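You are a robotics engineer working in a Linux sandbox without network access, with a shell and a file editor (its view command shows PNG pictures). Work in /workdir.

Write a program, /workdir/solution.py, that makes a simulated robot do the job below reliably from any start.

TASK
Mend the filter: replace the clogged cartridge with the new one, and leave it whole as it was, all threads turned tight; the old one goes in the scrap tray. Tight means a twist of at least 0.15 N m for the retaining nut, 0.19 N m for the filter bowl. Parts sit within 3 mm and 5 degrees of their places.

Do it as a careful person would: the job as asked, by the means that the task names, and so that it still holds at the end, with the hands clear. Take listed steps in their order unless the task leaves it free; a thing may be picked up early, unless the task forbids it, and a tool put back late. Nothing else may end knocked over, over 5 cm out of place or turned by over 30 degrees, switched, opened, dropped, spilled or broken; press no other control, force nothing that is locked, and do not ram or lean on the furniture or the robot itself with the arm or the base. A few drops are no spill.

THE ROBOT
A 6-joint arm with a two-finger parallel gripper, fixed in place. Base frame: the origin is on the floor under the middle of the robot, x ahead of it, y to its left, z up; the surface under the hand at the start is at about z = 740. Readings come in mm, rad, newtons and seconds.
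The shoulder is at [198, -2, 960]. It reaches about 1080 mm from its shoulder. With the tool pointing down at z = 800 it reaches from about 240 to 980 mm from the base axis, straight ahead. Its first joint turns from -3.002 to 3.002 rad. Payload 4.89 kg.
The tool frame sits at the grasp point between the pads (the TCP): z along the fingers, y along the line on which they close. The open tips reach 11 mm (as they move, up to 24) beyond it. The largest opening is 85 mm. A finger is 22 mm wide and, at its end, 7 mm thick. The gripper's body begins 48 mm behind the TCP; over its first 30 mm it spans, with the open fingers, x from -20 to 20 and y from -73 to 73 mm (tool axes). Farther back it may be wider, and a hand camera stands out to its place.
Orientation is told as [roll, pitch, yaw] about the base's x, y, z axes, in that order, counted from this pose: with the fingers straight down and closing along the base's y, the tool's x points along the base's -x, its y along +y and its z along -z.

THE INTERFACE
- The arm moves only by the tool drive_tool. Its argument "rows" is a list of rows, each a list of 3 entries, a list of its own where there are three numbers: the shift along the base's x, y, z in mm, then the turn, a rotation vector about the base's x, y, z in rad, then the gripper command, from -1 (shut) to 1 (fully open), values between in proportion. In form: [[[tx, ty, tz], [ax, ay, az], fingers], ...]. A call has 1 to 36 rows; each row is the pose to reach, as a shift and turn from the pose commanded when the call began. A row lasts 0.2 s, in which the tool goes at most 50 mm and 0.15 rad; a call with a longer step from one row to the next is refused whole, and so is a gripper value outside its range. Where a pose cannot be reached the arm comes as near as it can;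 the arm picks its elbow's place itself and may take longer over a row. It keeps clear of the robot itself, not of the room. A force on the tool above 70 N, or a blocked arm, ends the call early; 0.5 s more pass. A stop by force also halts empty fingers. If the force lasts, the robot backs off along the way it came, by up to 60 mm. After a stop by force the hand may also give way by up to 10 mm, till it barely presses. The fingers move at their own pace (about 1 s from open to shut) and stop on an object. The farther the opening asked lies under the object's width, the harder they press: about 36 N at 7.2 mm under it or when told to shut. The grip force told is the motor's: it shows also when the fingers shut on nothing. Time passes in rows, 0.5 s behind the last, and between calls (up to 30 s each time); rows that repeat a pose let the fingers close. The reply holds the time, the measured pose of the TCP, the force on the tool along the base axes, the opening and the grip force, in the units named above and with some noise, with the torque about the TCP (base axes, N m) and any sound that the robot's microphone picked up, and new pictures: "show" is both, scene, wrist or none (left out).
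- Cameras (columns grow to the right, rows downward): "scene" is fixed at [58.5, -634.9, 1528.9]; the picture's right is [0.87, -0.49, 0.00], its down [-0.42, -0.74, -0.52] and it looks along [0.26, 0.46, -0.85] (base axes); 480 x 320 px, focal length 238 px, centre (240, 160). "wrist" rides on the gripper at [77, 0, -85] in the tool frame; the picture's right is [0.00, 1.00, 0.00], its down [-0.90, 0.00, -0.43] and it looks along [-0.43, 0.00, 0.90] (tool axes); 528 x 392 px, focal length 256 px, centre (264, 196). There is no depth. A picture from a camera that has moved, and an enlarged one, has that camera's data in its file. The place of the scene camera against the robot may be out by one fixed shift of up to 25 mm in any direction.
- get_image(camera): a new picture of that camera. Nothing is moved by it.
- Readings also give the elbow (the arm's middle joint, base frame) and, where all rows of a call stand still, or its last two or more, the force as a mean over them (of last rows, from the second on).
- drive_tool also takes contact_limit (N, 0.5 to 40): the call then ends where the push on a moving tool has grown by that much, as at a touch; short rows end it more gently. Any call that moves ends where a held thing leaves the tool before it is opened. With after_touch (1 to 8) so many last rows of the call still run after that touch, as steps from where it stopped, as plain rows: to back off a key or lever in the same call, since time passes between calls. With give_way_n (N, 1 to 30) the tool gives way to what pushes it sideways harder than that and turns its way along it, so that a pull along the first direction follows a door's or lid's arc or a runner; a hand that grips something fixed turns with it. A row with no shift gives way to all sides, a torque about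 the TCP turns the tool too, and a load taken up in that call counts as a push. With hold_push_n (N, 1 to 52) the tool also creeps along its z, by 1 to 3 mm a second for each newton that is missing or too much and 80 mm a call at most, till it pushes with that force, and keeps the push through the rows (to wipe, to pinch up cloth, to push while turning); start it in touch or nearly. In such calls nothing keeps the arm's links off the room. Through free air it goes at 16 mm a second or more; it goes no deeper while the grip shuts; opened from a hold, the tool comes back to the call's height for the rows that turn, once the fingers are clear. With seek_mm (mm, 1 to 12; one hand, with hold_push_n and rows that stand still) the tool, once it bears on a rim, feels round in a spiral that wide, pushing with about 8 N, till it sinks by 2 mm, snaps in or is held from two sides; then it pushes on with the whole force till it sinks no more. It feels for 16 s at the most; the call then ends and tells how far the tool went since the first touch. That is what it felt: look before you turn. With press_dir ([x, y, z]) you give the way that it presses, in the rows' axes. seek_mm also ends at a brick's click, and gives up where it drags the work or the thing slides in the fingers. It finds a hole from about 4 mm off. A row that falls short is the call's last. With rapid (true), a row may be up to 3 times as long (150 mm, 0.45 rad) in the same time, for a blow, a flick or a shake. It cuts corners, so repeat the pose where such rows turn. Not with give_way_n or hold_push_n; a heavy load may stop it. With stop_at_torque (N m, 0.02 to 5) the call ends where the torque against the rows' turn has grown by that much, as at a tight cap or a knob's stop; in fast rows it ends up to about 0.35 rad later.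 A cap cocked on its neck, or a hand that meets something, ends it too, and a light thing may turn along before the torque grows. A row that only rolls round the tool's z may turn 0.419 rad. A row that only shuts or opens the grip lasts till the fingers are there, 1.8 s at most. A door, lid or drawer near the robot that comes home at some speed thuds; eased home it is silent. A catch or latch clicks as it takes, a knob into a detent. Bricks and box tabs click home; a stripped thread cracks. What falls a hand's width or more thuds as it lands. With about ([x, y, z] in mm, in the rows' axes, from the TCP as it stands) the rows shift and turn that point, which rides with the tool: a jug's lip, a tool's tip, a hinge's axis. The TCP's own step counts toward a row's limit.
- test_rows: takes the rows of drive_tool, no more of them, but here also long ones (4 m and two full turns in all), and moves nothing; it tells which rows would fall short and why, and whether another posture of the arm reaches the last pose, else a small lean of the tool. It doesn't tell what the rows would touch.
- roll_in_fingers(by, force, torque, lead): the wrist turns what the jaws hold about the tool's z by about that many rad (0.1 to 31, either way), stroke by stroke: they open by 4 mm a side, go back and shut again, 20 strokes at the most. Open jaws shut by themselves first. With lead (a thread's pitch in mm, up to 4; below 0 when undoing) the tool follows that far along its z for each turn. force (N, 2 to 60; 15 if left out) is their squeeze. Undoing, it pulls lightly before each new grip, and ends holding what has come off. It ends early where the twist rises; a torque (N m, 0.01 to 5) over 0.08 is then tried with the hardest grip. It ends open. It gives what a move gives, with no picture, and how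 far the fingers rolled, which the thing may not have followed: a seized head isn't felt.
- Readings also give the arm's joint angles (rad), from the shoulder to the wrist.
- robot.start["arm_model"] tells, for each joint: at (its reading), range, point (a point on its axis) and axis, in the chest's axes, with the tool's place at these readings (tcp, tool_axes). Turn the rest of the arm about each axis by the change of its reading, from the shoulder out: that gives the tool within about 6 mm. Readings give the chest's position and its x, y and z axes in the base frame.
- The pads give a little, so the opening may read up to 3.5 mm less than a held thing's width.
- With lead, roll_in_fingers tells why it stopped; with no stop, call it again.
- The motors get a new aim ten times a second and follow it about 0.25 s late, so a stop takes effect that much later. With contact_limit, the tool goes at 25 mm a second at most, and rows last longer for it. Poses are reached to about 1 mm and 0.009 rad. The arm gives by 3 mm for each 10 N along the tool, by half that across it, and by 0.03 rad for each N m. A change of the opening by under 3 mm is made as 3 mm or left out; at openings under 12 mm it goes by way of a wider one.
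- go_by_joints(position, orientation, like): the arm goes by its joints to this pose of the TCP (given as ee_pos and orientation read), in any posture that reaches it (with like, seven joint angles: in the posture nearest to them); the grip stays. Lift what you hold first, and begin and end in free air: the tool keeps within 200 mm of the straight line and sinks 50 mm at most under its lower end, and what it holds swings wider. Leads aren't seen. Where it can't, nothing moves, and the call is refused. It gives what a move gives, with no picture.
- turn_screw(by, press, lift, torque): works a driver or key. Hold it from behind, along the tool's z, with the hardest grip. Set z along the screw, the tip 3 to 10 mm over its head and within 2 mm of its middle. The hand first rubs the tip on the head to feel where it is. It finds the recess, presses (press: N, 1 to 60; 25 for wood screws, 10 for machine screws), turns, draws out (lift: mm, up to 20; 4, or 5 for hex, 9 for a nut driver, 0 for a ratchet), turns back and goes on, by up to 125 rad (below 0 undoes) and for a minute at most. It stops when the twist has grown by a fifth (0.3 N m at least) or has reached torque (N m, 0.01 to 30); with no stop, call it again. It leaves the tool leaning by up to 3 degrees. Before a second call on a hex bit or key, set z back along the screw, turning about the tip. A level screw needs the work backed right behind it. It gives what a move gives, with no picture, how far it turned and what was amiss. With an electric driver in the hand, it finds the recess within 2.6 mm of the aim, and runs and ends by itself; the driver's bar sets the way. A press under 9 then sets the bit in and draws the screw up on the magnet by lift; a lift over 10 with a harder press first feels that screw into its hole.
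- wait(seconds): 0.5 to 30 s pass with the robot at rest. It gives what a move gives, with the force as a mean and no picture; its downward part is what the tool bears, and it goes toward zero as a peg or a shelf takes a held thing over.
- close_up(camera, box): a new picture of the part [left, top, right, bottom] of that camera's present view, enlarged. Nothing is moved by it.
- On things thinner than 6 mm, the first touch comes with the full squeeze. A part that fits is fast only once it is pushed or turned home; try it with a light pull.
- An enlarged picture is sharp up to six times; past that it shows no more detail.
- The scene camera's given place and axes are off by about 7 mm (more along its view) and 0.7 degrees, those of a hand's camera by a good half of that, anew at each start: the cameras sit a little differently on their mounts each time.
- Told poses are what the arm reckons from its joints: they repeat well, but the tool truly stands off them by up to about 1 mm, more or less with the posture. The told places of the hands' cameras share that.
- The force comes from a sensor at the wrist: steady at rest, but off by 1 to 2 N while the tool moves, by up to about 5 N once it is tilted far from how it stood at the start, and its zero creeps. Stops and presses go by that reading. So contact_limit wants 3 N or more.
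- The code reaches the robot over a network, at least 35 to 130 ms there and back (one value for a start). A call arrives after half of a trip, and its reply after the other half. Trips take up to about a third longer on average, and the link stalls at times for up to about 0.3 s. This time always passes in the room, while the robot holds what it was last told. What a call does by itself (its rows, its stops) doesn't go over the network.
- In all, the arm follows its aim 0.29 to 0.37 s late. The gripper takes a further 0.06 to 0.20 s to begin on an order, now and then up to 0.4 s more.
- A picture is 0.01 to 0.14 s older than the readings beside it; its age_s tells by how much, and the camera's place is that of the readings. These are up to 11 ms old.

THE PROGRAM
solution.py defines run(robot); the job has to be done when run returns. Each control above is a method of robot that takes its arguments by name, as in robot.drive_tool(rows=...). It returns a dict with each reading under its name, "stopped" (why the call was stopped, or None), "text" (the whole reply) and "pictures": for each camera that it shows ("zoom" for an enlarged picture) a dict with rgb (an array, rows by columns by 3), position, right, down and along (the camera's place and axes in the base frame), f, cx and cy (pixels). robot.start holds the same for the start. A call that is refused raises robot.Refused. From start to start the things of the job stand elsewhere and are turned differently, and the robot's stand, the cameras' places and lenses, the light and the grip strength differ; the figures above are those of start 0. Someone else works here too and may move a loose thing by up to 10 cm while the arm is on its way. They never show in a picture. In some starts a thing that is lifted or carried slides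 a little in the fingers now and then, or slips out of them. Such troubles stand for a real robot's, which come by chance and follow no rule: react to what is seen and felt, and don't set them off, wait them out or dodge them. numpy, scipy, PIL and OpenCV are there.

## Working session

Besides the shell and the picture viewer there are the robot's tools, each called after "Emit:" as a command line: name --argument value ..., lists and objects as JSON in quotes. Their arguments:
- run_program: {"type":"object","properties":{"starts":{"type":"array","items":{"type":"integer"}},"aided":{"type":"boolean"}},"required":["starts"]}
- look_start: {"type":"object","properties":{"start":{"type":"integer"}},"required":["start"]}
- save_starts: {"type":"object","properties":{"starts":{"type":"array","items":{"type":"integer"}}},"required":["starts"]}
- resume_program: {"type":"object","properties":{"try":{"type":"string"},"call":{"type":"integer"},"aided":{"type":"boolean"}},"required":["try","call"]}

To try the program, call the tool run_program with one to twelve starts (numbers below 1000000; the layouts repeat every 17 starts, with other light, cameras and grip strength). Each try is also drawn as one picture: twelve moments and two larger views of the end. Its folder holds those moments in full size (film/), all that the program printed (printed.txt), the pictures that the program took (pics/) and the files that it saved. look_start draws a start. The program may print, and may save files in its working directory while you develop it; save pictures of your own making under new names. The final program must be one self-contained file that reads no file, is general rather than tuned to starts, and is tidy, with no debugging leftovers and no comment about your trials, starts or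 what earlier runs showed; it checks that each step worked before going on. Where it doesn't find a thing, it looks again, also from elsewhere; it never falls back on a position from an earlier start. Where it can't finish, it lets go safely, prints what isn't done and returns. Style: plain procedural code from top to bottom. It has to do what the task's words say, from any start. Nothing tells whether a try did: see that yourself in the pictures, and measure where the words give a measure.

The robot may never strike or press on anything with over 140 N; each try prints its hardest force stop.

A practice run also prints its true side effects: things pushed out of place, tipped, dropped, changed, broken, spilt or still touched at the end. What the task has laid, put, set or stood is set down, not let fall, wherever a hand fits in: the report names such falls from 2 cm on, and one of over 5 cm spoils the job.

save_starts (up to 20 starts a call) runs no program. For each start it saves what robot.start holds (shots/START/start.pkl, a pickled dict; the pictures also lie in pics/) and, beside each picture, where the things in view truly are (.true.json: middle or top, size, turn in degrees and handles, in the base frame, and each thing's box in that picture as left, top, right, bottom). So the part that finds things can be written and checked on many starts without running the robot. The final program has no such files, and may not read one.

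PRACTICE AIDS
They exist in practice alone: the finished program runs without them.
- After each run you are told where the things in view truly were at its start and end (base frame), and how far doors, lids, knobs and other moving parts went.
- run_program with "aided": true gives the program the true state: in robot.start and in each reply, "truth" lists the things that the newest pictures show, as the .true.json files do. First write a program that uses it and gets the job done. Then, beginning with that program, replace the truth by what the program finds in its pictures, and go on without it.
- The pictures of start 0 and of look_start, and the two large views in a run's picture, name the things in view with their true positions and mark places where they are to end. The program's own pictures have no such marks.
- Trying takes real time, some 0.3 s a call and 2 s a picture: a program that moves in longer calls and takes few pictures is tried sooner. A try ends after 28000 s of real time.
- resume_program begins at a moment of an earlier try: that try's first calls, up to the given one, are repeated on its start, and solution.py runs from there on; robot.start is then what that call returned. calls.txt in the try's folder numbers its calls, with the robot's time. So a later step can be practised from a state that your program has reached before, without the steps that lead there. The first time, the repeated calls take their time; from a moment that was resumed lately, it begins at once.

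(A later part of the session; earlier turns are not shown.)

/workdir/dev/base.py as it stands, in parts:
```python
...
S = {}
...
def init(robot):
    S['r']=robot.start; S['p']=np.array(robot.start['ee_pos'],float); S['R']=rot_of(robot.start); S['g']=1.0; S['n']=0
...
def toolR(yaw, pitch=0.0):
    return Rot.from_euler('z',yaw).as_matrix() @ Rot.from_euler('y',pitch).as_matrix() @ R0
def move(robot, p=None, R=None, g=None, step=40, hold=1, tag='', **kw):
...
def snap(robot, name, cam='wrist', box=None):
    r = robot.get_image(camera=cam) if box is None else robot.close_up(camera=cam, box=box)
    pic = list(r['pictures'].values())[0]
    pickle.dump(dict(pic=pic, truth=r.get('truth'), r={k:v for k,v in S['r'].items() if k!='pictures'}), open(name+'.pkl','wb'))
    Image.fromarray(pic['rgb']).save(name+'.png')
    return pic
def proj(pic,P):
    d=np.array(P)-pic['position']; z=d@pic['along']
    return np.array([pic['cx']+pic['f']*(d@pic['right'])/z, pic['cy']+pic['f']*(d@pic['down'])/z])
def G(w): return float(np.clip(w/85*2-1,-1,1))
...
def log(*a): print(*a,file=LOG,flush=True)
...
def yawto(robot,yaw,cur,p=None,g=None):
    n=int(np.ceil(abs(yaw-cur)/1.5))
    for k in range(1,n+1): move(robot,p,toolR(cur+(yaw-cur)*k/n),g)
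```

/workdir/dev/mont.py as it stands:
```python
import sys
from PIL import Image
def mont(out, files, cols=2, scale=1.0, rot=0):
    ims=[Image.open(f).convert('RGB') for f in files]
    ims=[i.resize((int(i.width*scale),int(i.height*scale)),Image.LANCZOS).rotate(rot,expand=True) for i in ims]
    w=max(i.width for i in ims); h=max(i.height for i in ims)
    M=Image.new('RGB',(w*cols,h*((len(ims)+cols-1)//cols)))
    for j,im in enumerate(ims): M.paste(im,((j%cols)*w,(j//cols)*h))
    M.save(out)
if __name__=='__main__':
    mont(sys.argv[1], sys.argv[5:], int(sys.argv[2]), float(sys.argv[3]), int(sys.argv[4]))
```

```bash
cd /workdir; grep -h LAYOUT runs/010_*/printed.txt | sed -E "s/.*('leaflet': [^)]*\)).*/\1/"; python3 - <<'E'
import pickle,numpy as np
from scipy.spatial.transform import Rotation as Rot
R0 = np.array([[-1.,0,0],[0,1,0],[0,0,-1]])
for i in range(0,17,2):
    s=pickle.load(open(f'shots/{i}/start.pkl','rb')); p=s['pictures']['wrist']
    R=Rot.from_euler('xyz', s['orientation']).as_matrix() @ R0
    print(i,np.round(R.T@(np.array(p['position'])-s['ee_pos']),1),np.round(R.T@np.array(p['along']),3),p['f'],s['pictures']['scene']['f'],type(p['position']))
E
cd runs; python3 ../dev/mont.py ../pics/m.png 4 0.8 0 010_start1/survey0.pkl 2>/dev/null; python3 - <<'E'
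import pickle,numpy as np
from PIL import Image
ims=[]
for s in (1,2,5):
    for n in ('cal1_z','r_cartridge_near_z','r_cartridge_h1_z','filter_bowl_h2_z'):
        ims.append(pickle.load(open(f'010_start{s}/{n}.pkl','rb'))['pic']['rgb'])
M=np.vstack([np.hstack([im[:392,:528] if im.shape[0]>=392 and im.shape[1]>=528 else np.pad(im,((0,392-im.shape[0]),(0,528-im.shape[1]),(0,0))) for im in ims[r*4:r*4+4]]) for r in range(3)])
Image.fromarray(M).resize((1690,941)).save('../pics/m.png')
E
```

```text
'leaflet': ([571.0, -900.0, 873.0], -172.0)
LAYOUT {'cartridge': ([257.0, -619.0, 757.0], 70.0), 'filter bowl': ([470.0, -700.0, 840.0], 180.0), 'bowl guard': ([470.0, -700.0, 836.0], -180.0), 'scrap tray': ([264.0, -734.0, 752.0], -178.0)}
LAYOUT {'cartridge': ([389.0, -553.0, 757.0], 143.0), 'filter bowl': ([470.0, -700.0, 840.0], 180.0), 'bowl guard': ([470.0, -700.0, 836.0], 180.0), 'scrap tray': ([223.0, -675.0, 752.0], -147.0)}
'leaflet': ([626.0, -892.0, 873.0], 177.0)
LAYOUT {'cartridge': ([536.0, 321.0, 757.0], 111.0), 'filter bowl': ([600.0, 470.0, 840.0], -90.0), 'bowl guard': ([600.0, 470.0, 836.0], -90.0), 'scrap tray': ([614.0, 193.0, 752.0], 64.0)}
'leaflet': ([845.0, 633.0, 873.0], -103.0)
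0 [ 77.3  -0.3 -84.1] [-0.431  0.001  0.902] 255.7 238.2 <class 'numpy.ndarray'>
2 [ 76.4  -0.6 -84.3] [-0.43   0.001  0.903] 255.7 204.0 <class 'numpy.ndarray'>
4 [ 77.1  -0.4 -84.1] [-0.431 -0.001  0.902] 255.7 239.2 <class 'numpy.ndarray'>
6 [ 77.3   0.4 -84.4] [-0.428  0.001  0.904] 255.7 192.3 <class 'numpy.ndarray'>
8 [ 77.5   0.1 -84.2] [-0.429  0.001  0.904] 255.7 181.8 <class 'numpy.ndarray'>
10 [ 77.4  -0.7 -84.5] [-0.431 -0.001  0.902] 255.7 199.8 <class 'numpy.ndarray'>
12 [ 76.6   0.8 -84.4] [-0.431 -0.002  0.903] 255.7 189.8 <class 'numpy.ndarray'>
14 [ 77.    0.4 -84.5] [-0.429  0.     0.903] 255.7 179.1 <class 'numpy.ndarray'>
16 [ 77.1  -0.5 -84.1] [-0.43   0.     0.903] 255.7 172.9 <class 'numpy.ndarray'>
```

View /workdir/pics/m.png

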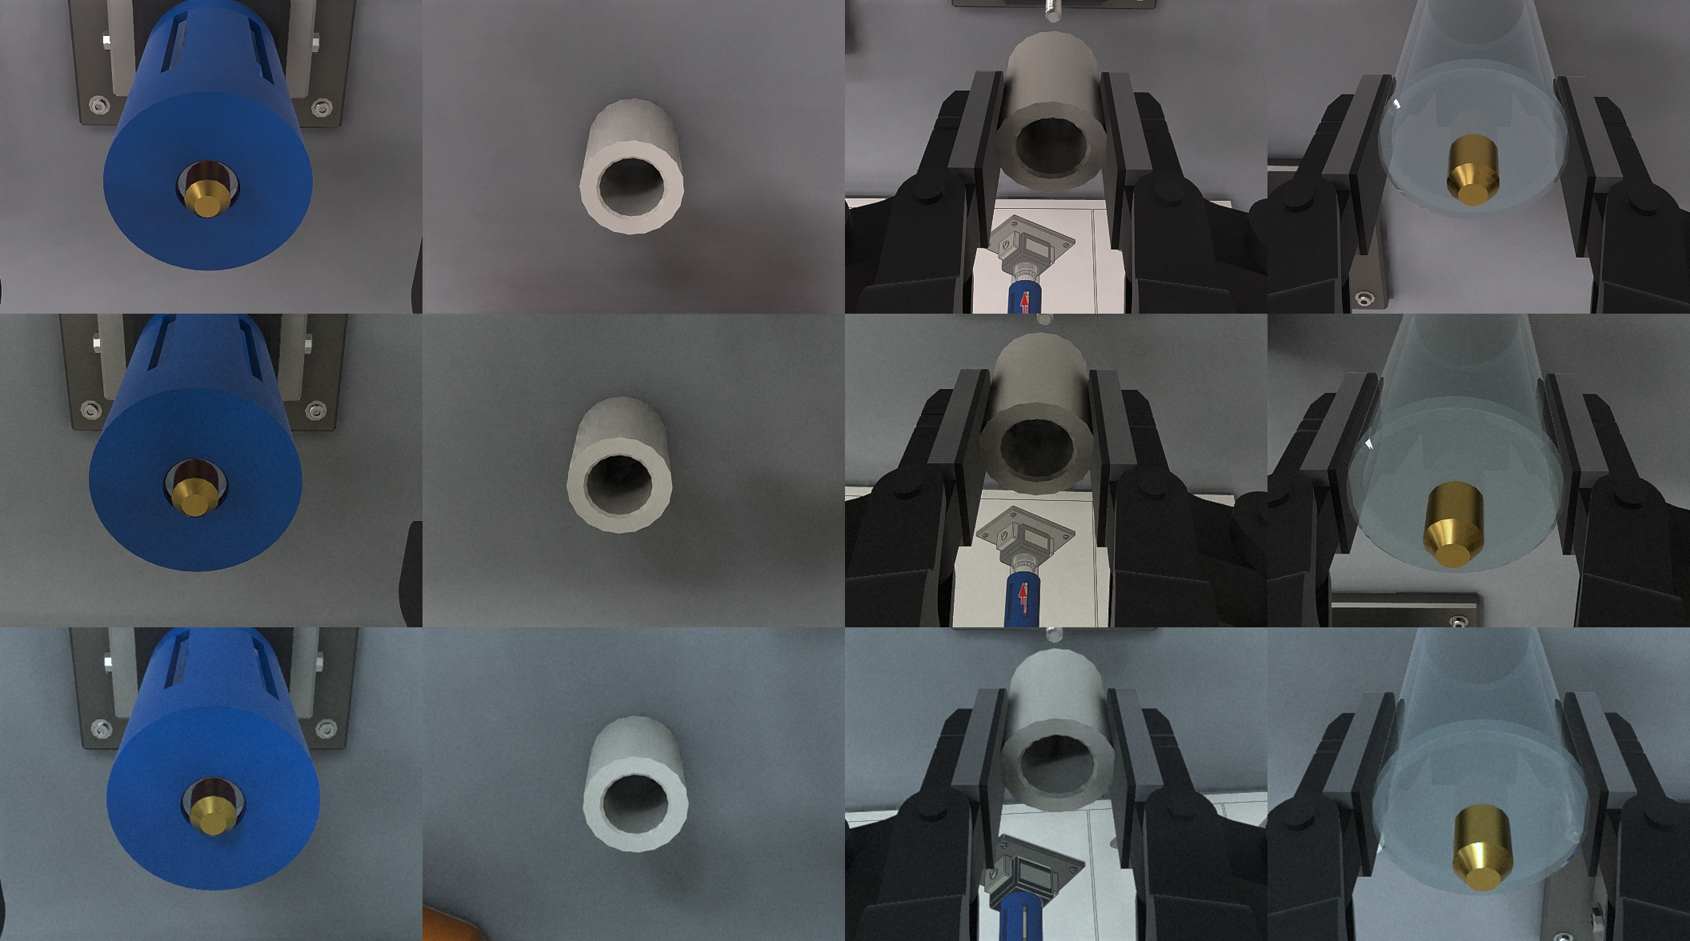

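```bash
cd /workdir; cat > dev/vis.py <<'E'
import numpy as np, cv2, pickle
from scipy.spatial.transform import Rotation as Rot
from scipy.optimize import minimize, least_squares
UP=np.array([0.,0,1])
PARTS={
 'guard':dict(drums=[(25.5,0,92)],bores=[(7.5,92,1),(23.5,0,-1)],height=92),
 'bowl':dict(drums=[(22,0,87),(5,87,97)],bores=[(2.5,100,1)],height=100),
 'nut':dict(drums=[(11.2,0,17)],bores=[(3.5,17,1),(3.5,0,-1)],height=17),
 'baffle':dict(drums=[(16.5,0,2),(12.5,2,11)],bores=[(3.7,11,1),(3.7,0,-1)],height=11),
 'new':dict(drums=[(13.3,0,34)],bores=[(8.5,34,1),(8.5,0,-1)],height=34),
}
PARTS['old']=PARTS['new']
def unit(v): return v/np.linalg.norm(v,axis=-1,keepdims=True)
def view_of(pic,fix=np.zeros(6)):
    axes=np.array([pic['right'],pic['down'],pic['along']],float).T
    return dict(pic=pic,rgb=pic['rgb'],eye=np.array(pic['position'],float)+axes@fix[:3],axes=axes@Rot.from_rotvec(fix[3:6]).as_matrix(),f=pic['f']*(1+(fix[6] if len(fix)>6 else 0)),c=np.array([pic['cx'],pic['cy']])-0.5)
def project(view,P):
    q=(P-view['eye'])@view['axes']
    return view['c']+view['f']*q[...,:2]/np.maximum(q[...,2:],1)
def unproject(view,uv,z):
    uv=np.asarray(uv,float)
    d=np.concatenate([(uv-view['c'])/view['f'],np.ones(uv.shape[:-1]+(1,))],-1)@view['axes'].T
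    return view['eye']+d*((z-view['eye'][2])/d[...,2:])
def outline(part,foot,axis,eye):
    e1=eye-foot; e1=unit(e1-axis*(e1@axis)+1e-6*np.array([1,.7,.3])); e2=np.cross(axis,e1)
    off=(eye-foot)@e1; high=(eye-foot)@axis
    P,T=[],[]
    def circle(r,z,whole):
        a=np.linspace(0,2*np.pi,int(16+2.5*r),endpoint=False)
        if not whole: a=a[off*np.cos(a)>r]
        c,s=np.cos(a)[:,None],np.sin(a)[:,None]
        P.append(foot+z*axis+r*(c*e1+s*e2)); T.append(c*e2-s*e1)
    for r,z0,z1 in part['drums']:
        circle(r,z0,high<z0); circle(r,z1,high>z1)
        if off>r and z1-z0>4:
            a=np.arccos(r/off); z=np.linspace(z0,z1,int(4+(z1-z0)/6))[1:-1,None]
            for s in(-1,1):
                P.append(foot+z*axis+r*(np.cos(a)*e1+s*np.sin(a)*e2)); T.append(np.tile(axis,(len(z),1)))
    for r,z,side in part['bores']:
        if (high-z)*side>0: circle(r,z,True)
    return np.vstack(P),np.vstack(T)
def edges(view,blur):
    key=('edges',blur)
    if key not in view:
        im=cv2.GaussianBlur(np.log(view['rgb'].astype(np.float32)+25),(0,0),blur)
        gx=cv2.Sobel(im,cv2.CV_32F,1,0)*(blur/8); gy=cv2.Sobel(im,cv2.CV_32F,0,1)*(blur/8)
        view[key]=np.dstack([(gx*gx).sum(2),(gx*gy).sum(2),(gy*gy).sum(2)])
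    return view[key]
from scipy.ndimage import map_coordinates
def strength(view,blur,uv,n):
    J=edges(view,blur); at=[uv[...,1].ravel(),uv[...,0].ravel()]
    j=[map_coordinates(J[...,k],at,order=1).reshape(uv.shape[:-1]) for k in range(3)]
    return np.sqrt(np.maximum(j[0]*n[...,0]**2+2*j[1]*n[...,0]*n[...,1]+j[2]*n[...,1]**2,0))
def normals(view,P,T):
    t=unit(project(view,P+T*0.1)-project(view,P)); return t[:,::-1]*[1,-1]
def fit(view,part,foot,axis,shifts,turns=(),blurs=(8,4,2,1)):
    shifts=np.reshape(shifts,(-1,3)); turns=np.reshape(turns,(-1,3))/(part['height']/2+10)
    k=len(shifts); n=k+len(turns)
    for blur in blurs:
        P,T=outline(part,foot,axis,view['eye']); mid=foot+axis*part['height']/2
        N=normals(view,P,T); uv=project(view,P); h,w=view['rgb'].shape[:2]
        ok=(uv>3).all(1)&(uv<[w-4,h-4]).all(1)
        if ok.sum()<10: return foot,axis,0.0
        P,N=P[ok],N[ok]
        def placed(x,Q):
            if n>k: Q=mid+(Q-mid)@Rot.from_rotvec(x[k:]@turns).as_matrix().T
            return Q+x[:k]@shifts
        cost=lambda x:-np.sqrt(strength(view,blur,project(view,placed(x,P)),N)+0.003).mean()
        step=blur*np.linalg.norm(mid-view['eye'])/view['f']
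        x=minimize(cost,np.zeros(n),method='Nelder-Mead',options=dict(initial_simplex=np.vstack([np.zeros(n),np.eye(n)*step]),xatol=step/30,fatol=1e-4)).x
        foot,tip=placed(x,np.array([foot,foot+axis])); axis=tip-foot
    uv=project(view,placed(x,P))
    prof=strength(view,1,uv+np.arange(-8,9)[:,None,None]*N,N)
    near=prof[6:11].max(0)
    return foot,axis,float(np.mean((near>=prof.max(0)*0.8)&(near>2*np.median(prof,0))))
def draw(view,part,foot,axis,im=None):
    im=view['rgb'].copy() if im is None else im
    for u,v in project(view,outline(part,foot,axis,view['eye'])[0]):
        cv2.circle(im,(int(round(u)),int(round(v))),1,(0,255,0),-1)
    return im
def load(f): return pickle.load(open(f,'rb'))
def sheet(ims,out,cols=4,scale=0.8):
    from PIL import Image
    ims=[np.pad(i[:392,:528],((0,max(0,392-i.shape[0])),(0,max(0,528-i.shape[1])),(0,0))) for i in ims]
    while len(ims)%cols: ims.append(ims[0]*0)
    M=np.vstack([np.hstack(ims[r:r+cols]) for r in range(0,len(ims),cols)])
    Image.fromarray(M).resize((int(M.shape[1]*scale),int(M.shape[0]*scale)),Image.LANCZOS).save(out)
E
cat > dev/t_cal.py <<'E'
from vis import *
import time
np.set_printoptions(precision=3,suppress=True,linewidth=150)
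FIX={}
for s in (0,1,2,3,5,6):
    D=[load(f'../runs/010_start{s}/cal{i}_z.pkl') for i in range(6)]
    tr=[t for t in load(f'../runs/010_start{s}/cal1.pkl')['truth'] if t['name']=='bowl guard'][0]['centre']
    true=np.array([tr[0],tr[1],790.])
    g=PARTS['guard']
    for npar in (6,7):
      fix=np.zeros(npar); foot=true.copy(); t0=time.time()
      for it in range(2):
        obs=[];sc=[]
        for d in D:
            v=view_of(d['pic'],fix)
            f,a,q=fit(v,g,foot,UP,np.eye(3),blurs=(16,8,4,2,1) if it==0 else (2,1)); sc.append(q)
            obs.append((f+UP*92-v['eye'])@v['axes']*([1,1,1] if npar==6 else [1+fix[6],1+fix[6],1]))
        def res(x):
            out=[]
            for d,o in zip(D,obs):
                v=view_of(d['pic'],x[2:8]); q=(np.array([x[0],x[1],882])-v['eye'])@v['axes']
                k=1+(x[8] if npar==7 else 0)
                out+= [*( (q[:2]*k/q[2]-o[:2]/o[2])*o[2]), 0.2*(q[2]/k*(1 if npar==6 else 1+fix[6])-o[2])]
            return np.r_[out,x[2:5]*0.03,x[5:8]*15]
        r=least_squares(res,np.r_[foot[:2],fix]); fix=r.x[2:]; foot=np.r_[r.x[:2],790]
      print(s,'err',foot-true,'fix',fix[:3],np.degrees(fix[3:6]),fix[6:],'rms',r.fun[:18].reshape(-1,3).std(0),r.fun[:18].reshape(-1,3)[:,2].mean().round(2),np.round(min(sc),2),round(time.time()-t0,1))
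      if npar==6: FIX[s]=(fix,foot)
pickle.dump(FIX,open('fix010.pkl','wb'))
E
cd dev; python3 t_cal.py
```

```text
0 err [-0.23   0.137  0.   ] fix [-2.838  1.668  0.463] [-0.037 -0.027 -0.209] [] rms [0.065 0.121 0.048] 0.11 0.62 2.2
0 err [-0.216  0.168  0.   ] fix [-2.755  1.77   1.852] [-0.015 -0.053 -0.215] [-0.006] rms [0.05  0.157 0.105] 0.11 0.64 1.9
1 err [0.199 0.24  0.   ] fix [ 1.263 -0.694  3.097] [ 0.228 -0.093 -0.772] [] rms [0.111 0.097 0.106] 0.12 0.68 2.0
1 err [0.208 0.251 0.   ] fix [ 1.192 -0.586  4.433] [ 0.247 -0.068 -0.76 ] [-0.006] rms [0.092 0.106 0.094] 0.11 0.68 1.8
2 err [ 0.465 -0.204  0.   ] fix [4.481 2.253 5.835] [-0.285 -0.056 -0.347] [] rms [0.108 0.062 0.12 ] 0.06 0.66 1.7
2 err [ 0.456 -0.178  0.   ] fix [4.821 2.38  6.077] [-0.256 -0.184 -0.208] [-0.] rms [0.068 0.031 0.045] 0.06 0.64 1.9
3 err [0.028 0.537 0.   ] fix [ 2.306 -0.295 -5.102] [-0.154 -0.259 -0.342] [] rms [0.168 0.051 0.201] 0.12 0.65 2.2
3 err [0.036 0.545 0.   ] fix [ 2.169 -0.105 -2.027] [-0.116 -0.221 -0.368] [-0.016] rms [0.143 0.047 0.189] 0.11 0.65 1.8
5 err [0.272 0.18  0.   ] fix [-0.341  2.874  6.387] [0.372 0.061 0.039] [] rms [0.093 0.086 0.047] 0.11 0.64 1.5
5 err [0.269 0.18  0.   ] fix [-0.326  2.842  5.651] [0.361 0.055 0.041] [0.005] rms [0.093 0.089 0.036] 0.11 0.65 1.6
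6 err [-0.74   0.428  0.   ] fix [ 2.072 -5.719 10.073] [-0.116  0.194 -0.039] [] rms [0.069 0.069 0.034] 0.09 0.63 1.6
6 err [-0.729  0.422  0.   ] fix [ 2.061 -5.772  9.518] [-0.129  0.199 -0.038] [0.003] rms [0.071 0.064 0.036] 0.08 0.64 1.7
```

```bash
cd /workdir/dev; cat > t_dim.py <<'E'
from vis import *
import copy
np.set_printoptions(precision=2,suppress=True,linewidth=150)
FIX=load('fix010.pkl')
N={'guard':'bowl_guard','bowl':'filter_bowl','nut':'retaining_nut','baffle':'baffle','new':'cartridge','old':'clogged_cartridge'}
SEAT=dict(guard=790,bowl=790,nut=852,baffle=841,old=807)
def score(part,items,blur=1.5):
    tot=0
    for v,foot in items:
        P,T=outline(part,foot,UP,v['eye']); 
        tot+=np.sqrt(strength(v,blur,project(v,P),normals(v,P,T))+0.003).mean()
    return tot/len(items)
ims=[]
for k in ['guard','bowl','nut','baffle','old']:
    items=[]
    for s in (1,2,5):
        fix,foot=FIX[s]
        v=view_of(load(f'../runs/010_start{s}/{N[k]}_on_z.pkl')['pic'],fix); items.append((v,np.r_[foot[:2],SEAT[k]]))
    p=copy.deepcopy(PARTS[k]); p['drums']=[list(d) for d in p['drums']]; p['bores']=[list(d) for d in p['bores']]
    for it in range(2):
      for grp in ('drums','bores'):
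        for d in p[grp]:
            for j in range(3 if grp=='drums' else 2):
                if (grp=='drums' and j==1 and d[1]==0) or (grp=='bores' and d[2]<0): continue
                c=d[j]; best=[]
                for t in np.arange(-2,2.01,0.1):
                    d[j]=c+t; best.append((score(p,items),d[j]))
                d[j]=round(max(best)[1],2)
    print(k,p)
    ims+= [draw(items[0][0],p,items[0][1],UP)]
sheet(ims,'../pics/m.png',3,1)
E
python3 t_dim.py
```

```text
guard {'drums': [[np.float64(25.6), 0, np.float64(92.0)]], 'bores': [[np.float64(7.6), np.float64(92.4), 1], [23.5, 0, -1]], 'height': 92}
bowl {'drums': [[np.float64(21.9), 0, np.float64(84.0)], [np.float64(5.4), np.float64(87.9), np.float64(96.8)]], 'bores': [[np.float64(3.0), np.float64(100.1), 1]], 'height': 100}
nut {'drums': [[np.float64(11.2), 0, np.float64(16.9)]], 'bores': [[np.float64(3.1), np.float64(16.4), 1], [3.5, 0, -1]], 'height': 17}
baffle {'drums': [[np.float64(16.5), 0, np.float64(2.7)], [np.float64(12.5), np.float64(4.2), np.float64(11.3)]], 'bores': [[np.float64(3.2), np.float64(11.4), 1], [3.7, 0, -1]], 'height': 11}
old {'drums': [[np.float64(13.2), 0, np.float64(34.6)]], 'bores': [[np.float64(8.4), np.float64(33.2), 1], [8.5, 0, -1]], 'height': 34}
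```

View /workdir/pics/m.png

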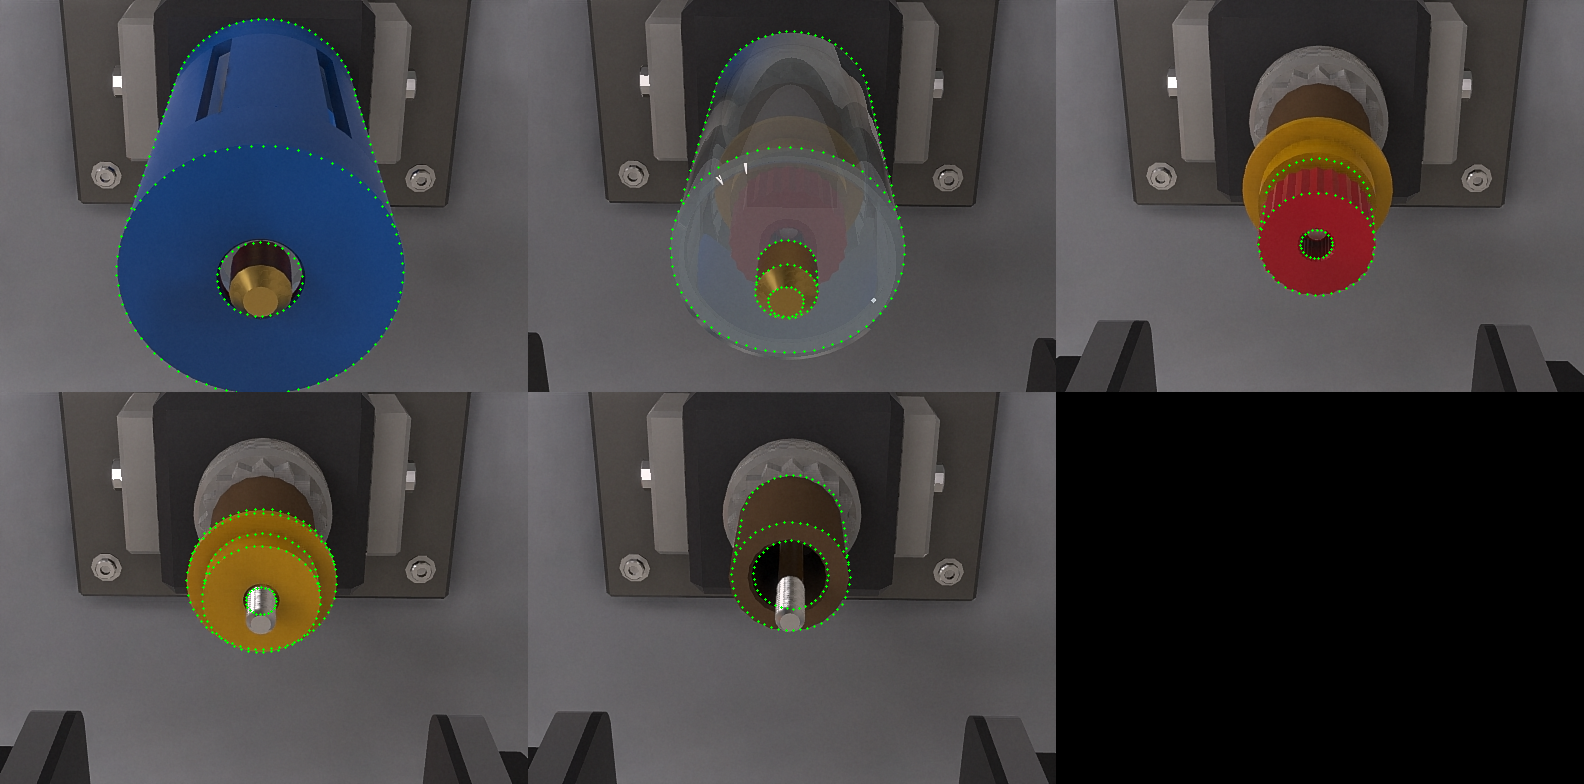

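```bash
cd /workdir; cat >> dev/base.py <<'E'
def look(robot,name,P,half=45):
    r=robot.get_image(camera='wrist'); pic=r['pictures']['wrist']
    pickle.dump(dict(pic=pic, truth=r.get('truth'), r={k:v for k,v in S['r'].items() if k!='pictures'}), open(name+'.pkl','wb'))
    u,v=proj(pic,P)
    u=np.clip(u,half*1.347,528-half*1.347); v=np.clip(v,half,392-half)
    snap(robot,name+'_z',box=[int(u-half*1.347),int(v-half),int(u+half*1.347),int(v+half)])
    return {t['name']:t for t in r['truth'] if 'centre' in t}
E
cat dev/base.py > solution.py; cat >> solution.py <<'E'
def run(robot):
    init(robot)
    UP=np.array([0,0,1.])
    for name,xy,r,a,H,dst in (('retaining nut',(470,420),11.2,28.5,17,(500,180)),('cartridge',(569,335),13.3,34,34,(580,130))):
        tag=name.split()[-1]
        yaw=np.arctan2(dst[1],dst[0])-0.25+np.pi/2; fw=np.array([np.cos(yaw),np.sin(yaw),0])
        b=max(0,23.5-r); h=a-2 if r<12 else 38
        move(robot,[*xy,930],toolR(0),G(2*r+20)); move(robot,[*xy,740+h]); move(robot,g=-1,tag='grip'); move(robot,[*xy,930])
        move(robot,[*dst,930],toolR(yaw)); move(robot,[*dst,740+h+10]); move(robot,[*dst,740+h-5],step=2,contact_limit=4); move(robot,g=G(2*r+20))
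        foot=np.array([*dst,740.])
        move(robot,foot+UP*100); 
        move(robot,foot+UP*100-fw*b,toolR(yaw,-np.pi/6))
        move(robot,foot+UP*a-fw*b,hold=2); move(robot,g=-1,tag='grip')
        move(robot,foot+UP*100-fw*b)
        move(robot,foot+UP*100+fw*a,toolR(yaw,np.pi/3))
        move(robot,foot+UP*(r+b+10)+fw*a); rr=move(robot,foot+UP*(r+b-5)+fw*a,step=2,contact_limit=4,tag='down'); print(rr['ee_pos'][2]-740,r+b,rr['joint angles'])
        snap(robot,tag+'_scene','scene')
        move(robot,g=G(2*r+20)); move(robot,foot+UP*100+fw*a); move(robot,foot+UP*110,toolR(yaw))
        t=look(robot,tag+'_foot',foot+UP*r)[name]; print(t)
        move(robot,foot+UP*60-fw*20,toolR(yaw,-0.5),g=1); look(robot,tag+'_foot2',foot+UP*r,35)
        move(robot,foot+UP*110,toolR(yaw)); yawto(robot,yaw-np.pi,yaw)
        move(robot,foot+UP*60+fw*(H+20),toolR(yaw-np.pi,-0.5),g=1); look(robot,tag+'_top2',foot+UP*r+fw*H,35)
        move(robot,foot+UP*190,toolR(0))
E
```

```text
(no output)
```

Emit:
resume_program --try "008_start10" --call 123 --aided true

```text
start 10: the program ran to its end; ended at 556 s after 66 calls; force stops 0; side effects: none; picture: runs/014_start10/film.png
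truly, at the start (base frame, mm): cartridge middle [569.0, 335.0, 757.0], turned 138.0 degrees; filter bowl middle [600.0, 470.0, 840.0], turned -90.0 degrees; bowl guard middle [600.0, 470.0, 836.0], turned -90.0 degrees; scrap tray top [722.0, 150.0, 744.0], turned -99.0 degrees
truly, at the end (base frame, mm): cartridge middle [632.0, 370.0, 757.0], turned 141.0 degrees; baffle middle [470.0, 340.0, 745.0], turned -90.0 degrees; retaining nut middle [488.0, 187.0, 752.0], turned 6.0 degrees; filter bowl middle [470.0, 519.0, 790.0], turned 82.0 degrees; bowl guard middle [470.0, 620.0, 786.0], turned -90.0 degrees; clogged cartridge middle [722.0, 150.0, 761.0], turned -90.0 degrees; scrap tray top [722.0, 150.0, 744.0], turned -99.0 degrees; scrap tray middle [722.0, 150.0, 752.0], turned -99.0 degrees
24.700000000000045 23.5 [0.557, 0.73, 0.0, 1.847, 1.927, 2.463, -0.798]
{'name': 'retaining nut', 'centre': [488.0, 187.0, 752.0], 'size': [23.0, 23.0, 17.0], 'yaw': 6.0, 'tilt': 90, 'foot_top_z': [736.0, 768.0]}
21.700000000000045 23.5 [0.407, 0.817, 0.0, 1.656, 1.838, 2.468, -0.82]
{'name': 'cartridge', 'centre': [632.0, 370.0, 757.0], 'size': [27.0, 27.0, 34.0], 'yaw': 141.0, 'tilt': 0, 'foot_top_z': [740.0, 774.0]}
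```

```bash
cd /workdir; sed -i "s/(('retaining nut',(470,420),11.2,28.5,17,(500,180)),('cartridge',(569,335),13.3,34,34,(580,130)))/(('cartridge',(632,370),13.3,34,34,(590,100)),)/" solution.py; tail -1 runs/014_start10/calls.txt
```

```text
189 556.1 s drive_tool
```

Emit:
resume_program --try "014_start10" --call 189 --aided true

```text
start 10: the program ran to its end; ended at 611 s after 33 calls; force stops 0; side effects: none; picture: runs/015_start10/film.png
truly, at the start (base frame, mm): cartridge middle [569.0, 335.0, 757.0], turned 138.0 degrees; filter bowl middle [600.0, 470.0, 840.0], turned -90.0 degrees; bowl guard middle [600.0, 470.0, 836.0], turned -90.0 degrees; scrap tray top [722.0, 150.0, 744.0], turned -99.0 degrees
truly, at the end (base frame, mm): cartridge middle [596.0, 116.0, 754.0], turned 175.0 degrees; baffle middle [470.0, 340.0, 745.0], turned -90.0 degrees; retaining nut middle [488.0, 187.0, 752.0], turned 6.0 degrees; filter bowl middle [470.0, 519.0, 790.0], turned 82.0 degrees; bowl guard middle [470.0, 620.0, 786.0], turned -90.0 degrees; clogged cartridge middle [722.0, 150.0, 761.0], turned -90.0 degrees; scrap tray top [722.0, 150.0, 744.0], turned -99.0 degrees; scrap tray middle [722.0, 150.0, 752.0], turned -99.0 degrees
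23.100000000000023 23.5 [0.349, 0.817, 0.0, 1.658, 1.848, 2.475, -0.826]
{'name': 'cartridge', 'centre': [596.0, 116.0, 754.0], 'size': [27.0, 27.0, 34.0], 'yaw': 175.0, 'tilt': 90, 'foot_top_z': [736.0, 771.0]}
```

```bash
cd /workdir/runs; python3 ../dev/mont.py ../pics/m.png 3 1 180 014_start10/nut_scene.png 014_start10/nut_foot2_z.png 014_start10/nut_top2_z.png 015_start10/cartridge_foot_z.png 015_start10/cartridge_foot2_z.png 015_start10/cartridge_top2_z.png; tail -1 015_start10/calls.txt
```

```text
222 610.7 s drive_tool
```

View /workdir/pics/m.png

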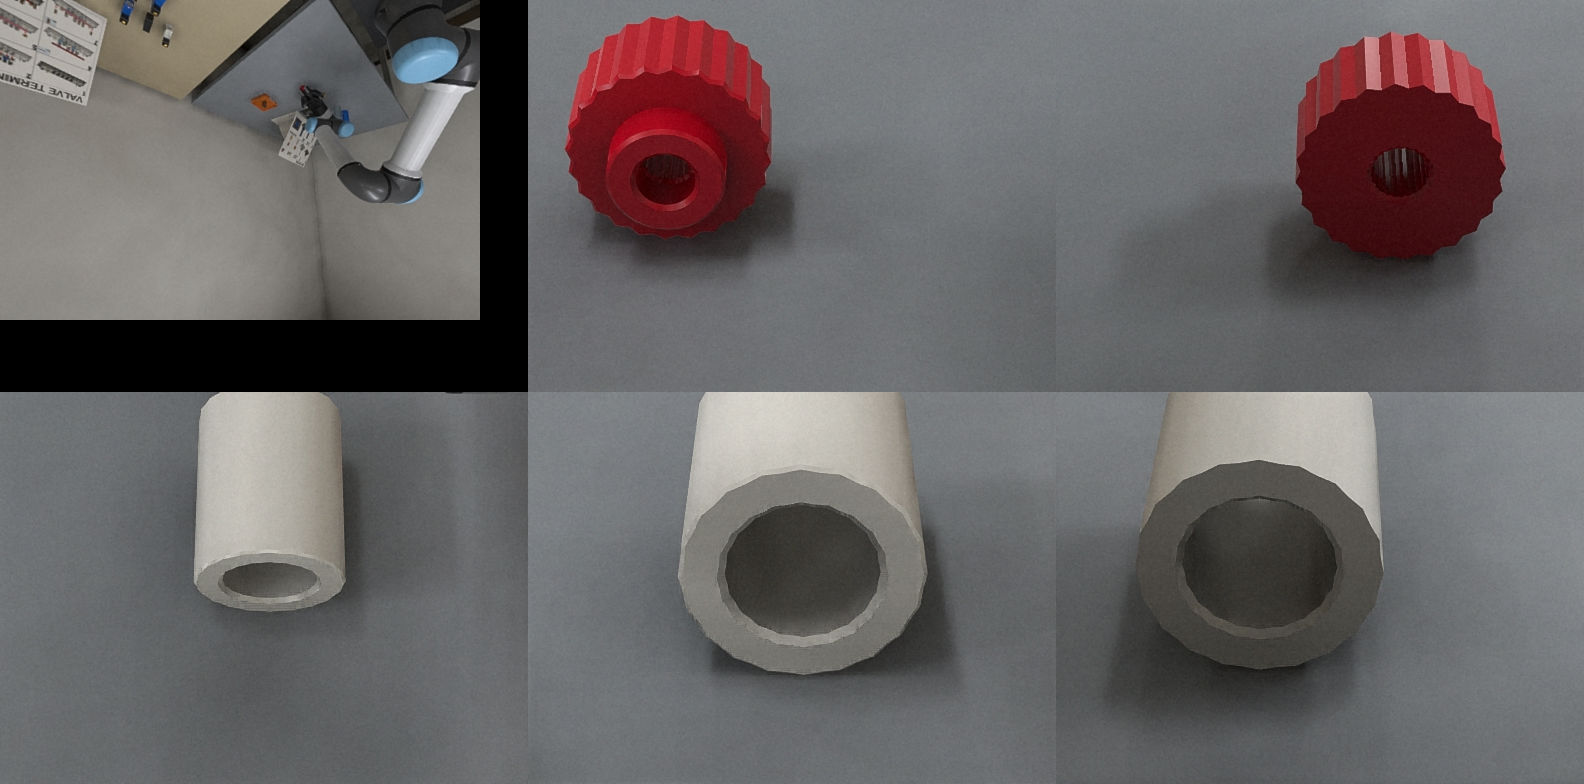

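```bash
cd /workdir/dev; cat > t_col.py <<'E'
from vis import *
import json
np.set_printoptions(precision=2,suppress=True,linewidth=170)
FIX=load('fix010.pkl')
N={'guard':'bowl_guard','bowl':'filter_bowl','nut':'retaining_nut','baffle':'baffle','new':'cartridge','old':'clogged_cartridge'}
def hsv(px):
    h=cv2.cvtColor(np.float32(px[None]/255),cv2.COLOR_RGB2HSV)[0]; H=(h[:,0]+60)%360-60
    return 'H',np.percentile(H,[5,50,95]).round(),'S',np.percentile(h[:,1],[5,50,95]),'V',np.percentile(h[:,2],[5,50,95])
for s in (1,2,5):
    fix,foot=FIX[s]
    t=np.median(load(f'../runs/010_start{s}/survey1.pkl')['pic']['rgb'][100:220,200:330].reshape(-1,3),0); print(s,'table',t)
    for k in N:
      for tag in ('parked','near'):
        try: d=load(f'../runs/010_start{s}/'+(f'{N[k]}_parked.pkl' if tag=='parked' else f'r_{N[k]}_near.pkl'))
        except: continue
        if tag=='near' and k!='new': continue
        v=view_of(d['pic'],fix); tr=[x for x in d['truth'] if x['name']==N[k].replace('_',' ')][0]
        p=PARTS[k] if k!='bowl' else dict(drums=[(5,87,97)],bores=[])
        uv=project(v,outline(p,np.r_[tr['centre'][:2],tr['foot_top_z'][0]],UP,v['eye'])[0])
        m=np.zeros(v['rgb'].shape[:2],np.uint8); cv2.fillConvexPoly(m,cv2.convexHull(np.int32(uv.round())),1); m=cv2.erode(m,np.ones((3,3)))
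        print('  ',k,*hsv(v['rgb'][m>0]*t.mean()/t))
    d=load(f'../runs/010_start{s}/clogged_cartridge_parked.pkl'); v=view_of(d['pic'],fix); tr=[x for x in d['truth'] if x['name']=='scrap tray' and 'centre' in x][0]
    u,w=project(v,np.array(tr['centre'])).astype(int); px=np.vstack([v['rgb'][w-20:w+20,u-35:u-20].reshape(-1,3),v['rgb'][w-20:w+20,u+20:u+35].reshape(-1,3)])
    print('   tray',*hsv(px*t.mean()/t))
ims=[]
for s in (0,1,2,3,5,6):
  for n in (0,1):
    rgb=load(f'../runs/010_start{s}/survey{n}.pkl')['pic']['rgb']
    L=np.log(cv2.GaussianBlur(rgb.astype(np.float32),(0,0),1.5)+10)
    ref=np.median(L[60:220,150:330].reshape(-1,3),0)
    warm=(L-ref)@[1,0,-1]; br=(L-ref).mean(2)
    g=np.hypot(cv2.Sobel(br,-1,1,0),cv2.Sobel(br,-1,0,1))/8
    if n==0 : ims+=[rgb[:240],np.uint8(np.clip(np.dstack([128+warm*800,128+br*200,g*8000]),0,255))[:240]]
from PIL import Image
Image.fromarray(np.vstack([np.hstack(ims[r:r+4]) for r in (0,4,8)])).resize((1690,576)).save('../pics/m.png')
E
python3 t_col.py
```

```text
1 table [ 99.  97. 104.]
   guard H [212. 214. 221.] S [0.45 0.77 0.8 ] V [0.11 0.4  0.44]
   bowl H [39. 41. 43.] S [0.34 0.62 0.68] V [0.26 0.34 0.41]
   nut H [-4. -4. -0.] S [0.52 0.82 0.88] V [0.27 0.57 0.6 ]
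   baffle H [37. 40. 41.] S [0.65 0.85 1.  ] V [0.28 0.57 0.6 ]
   new H [33. 43. 49.] S [0.11 0.14 0.19] V [0.12 0.51 0.69]
   old H [18. 27. 32.] S [0.45 0.53 0.88] V [0.06 0.23 0.34]
   tray H [21. 22. 23.] S [0.74 0.76 0.78] V [0.46 0.52 0.58]
2 table [ 96.  98. 102.]
   guard H [211. 213. 219.] S [0.42 0.76 0.81] V [0.11 0.44 0.48]
   bowl H [39. 41. 49.] S [0.36 0.62 0.7 ] V [0.22 0.33 0.42]
   nut H [-5. -3.  4.] S [0.29 0.85 0.92] V [0.23 0.52 0.55]
   baffle H [37. 41. 42.] S [0.68 0.86 1.  ] V [0.35 0.6  0.64]
   new H [33. 45. 59.] S [0.1  0.14 0.28] V [0.06 0.48 0.66]
   old H [17. 28. 33.] S [0.44 0.53 1.  ] V [0.04 0.22 0.34]
   tray H [20. 22. 24.] S [0.69 0.74 0.79] V [0.44 0.5  0.57]
5 table [115. 129. 143.]
   guard H [211. 213. 218.] S [0.44 0.81 0.86] V [0.16 0.51 0.55]
   bowl H [39. 41. 47.] S [0.29 0.61 0.66] V [0.33 0.42 0.49]
   nut H [-5. -3.  1.] S [0.42 0.82 0.89] V [0.32 0.6  0.65]
   baffle H [37. 41. 43.] S [0.65 0.85 0.93] V [0.46 0.69 0.73]
   new H [34. 43. 82.] S [0.1  0.14 0.17] V [0.13 0.55 0.74]
   old H [20. 28. 34.] S [0.43 0.51 0.75] V [0.08 0.29 0.4 ]
   tray H [22. 23. 24.] S [0.75 0.77 0.79] V [0.56 0.63 0.67]
```

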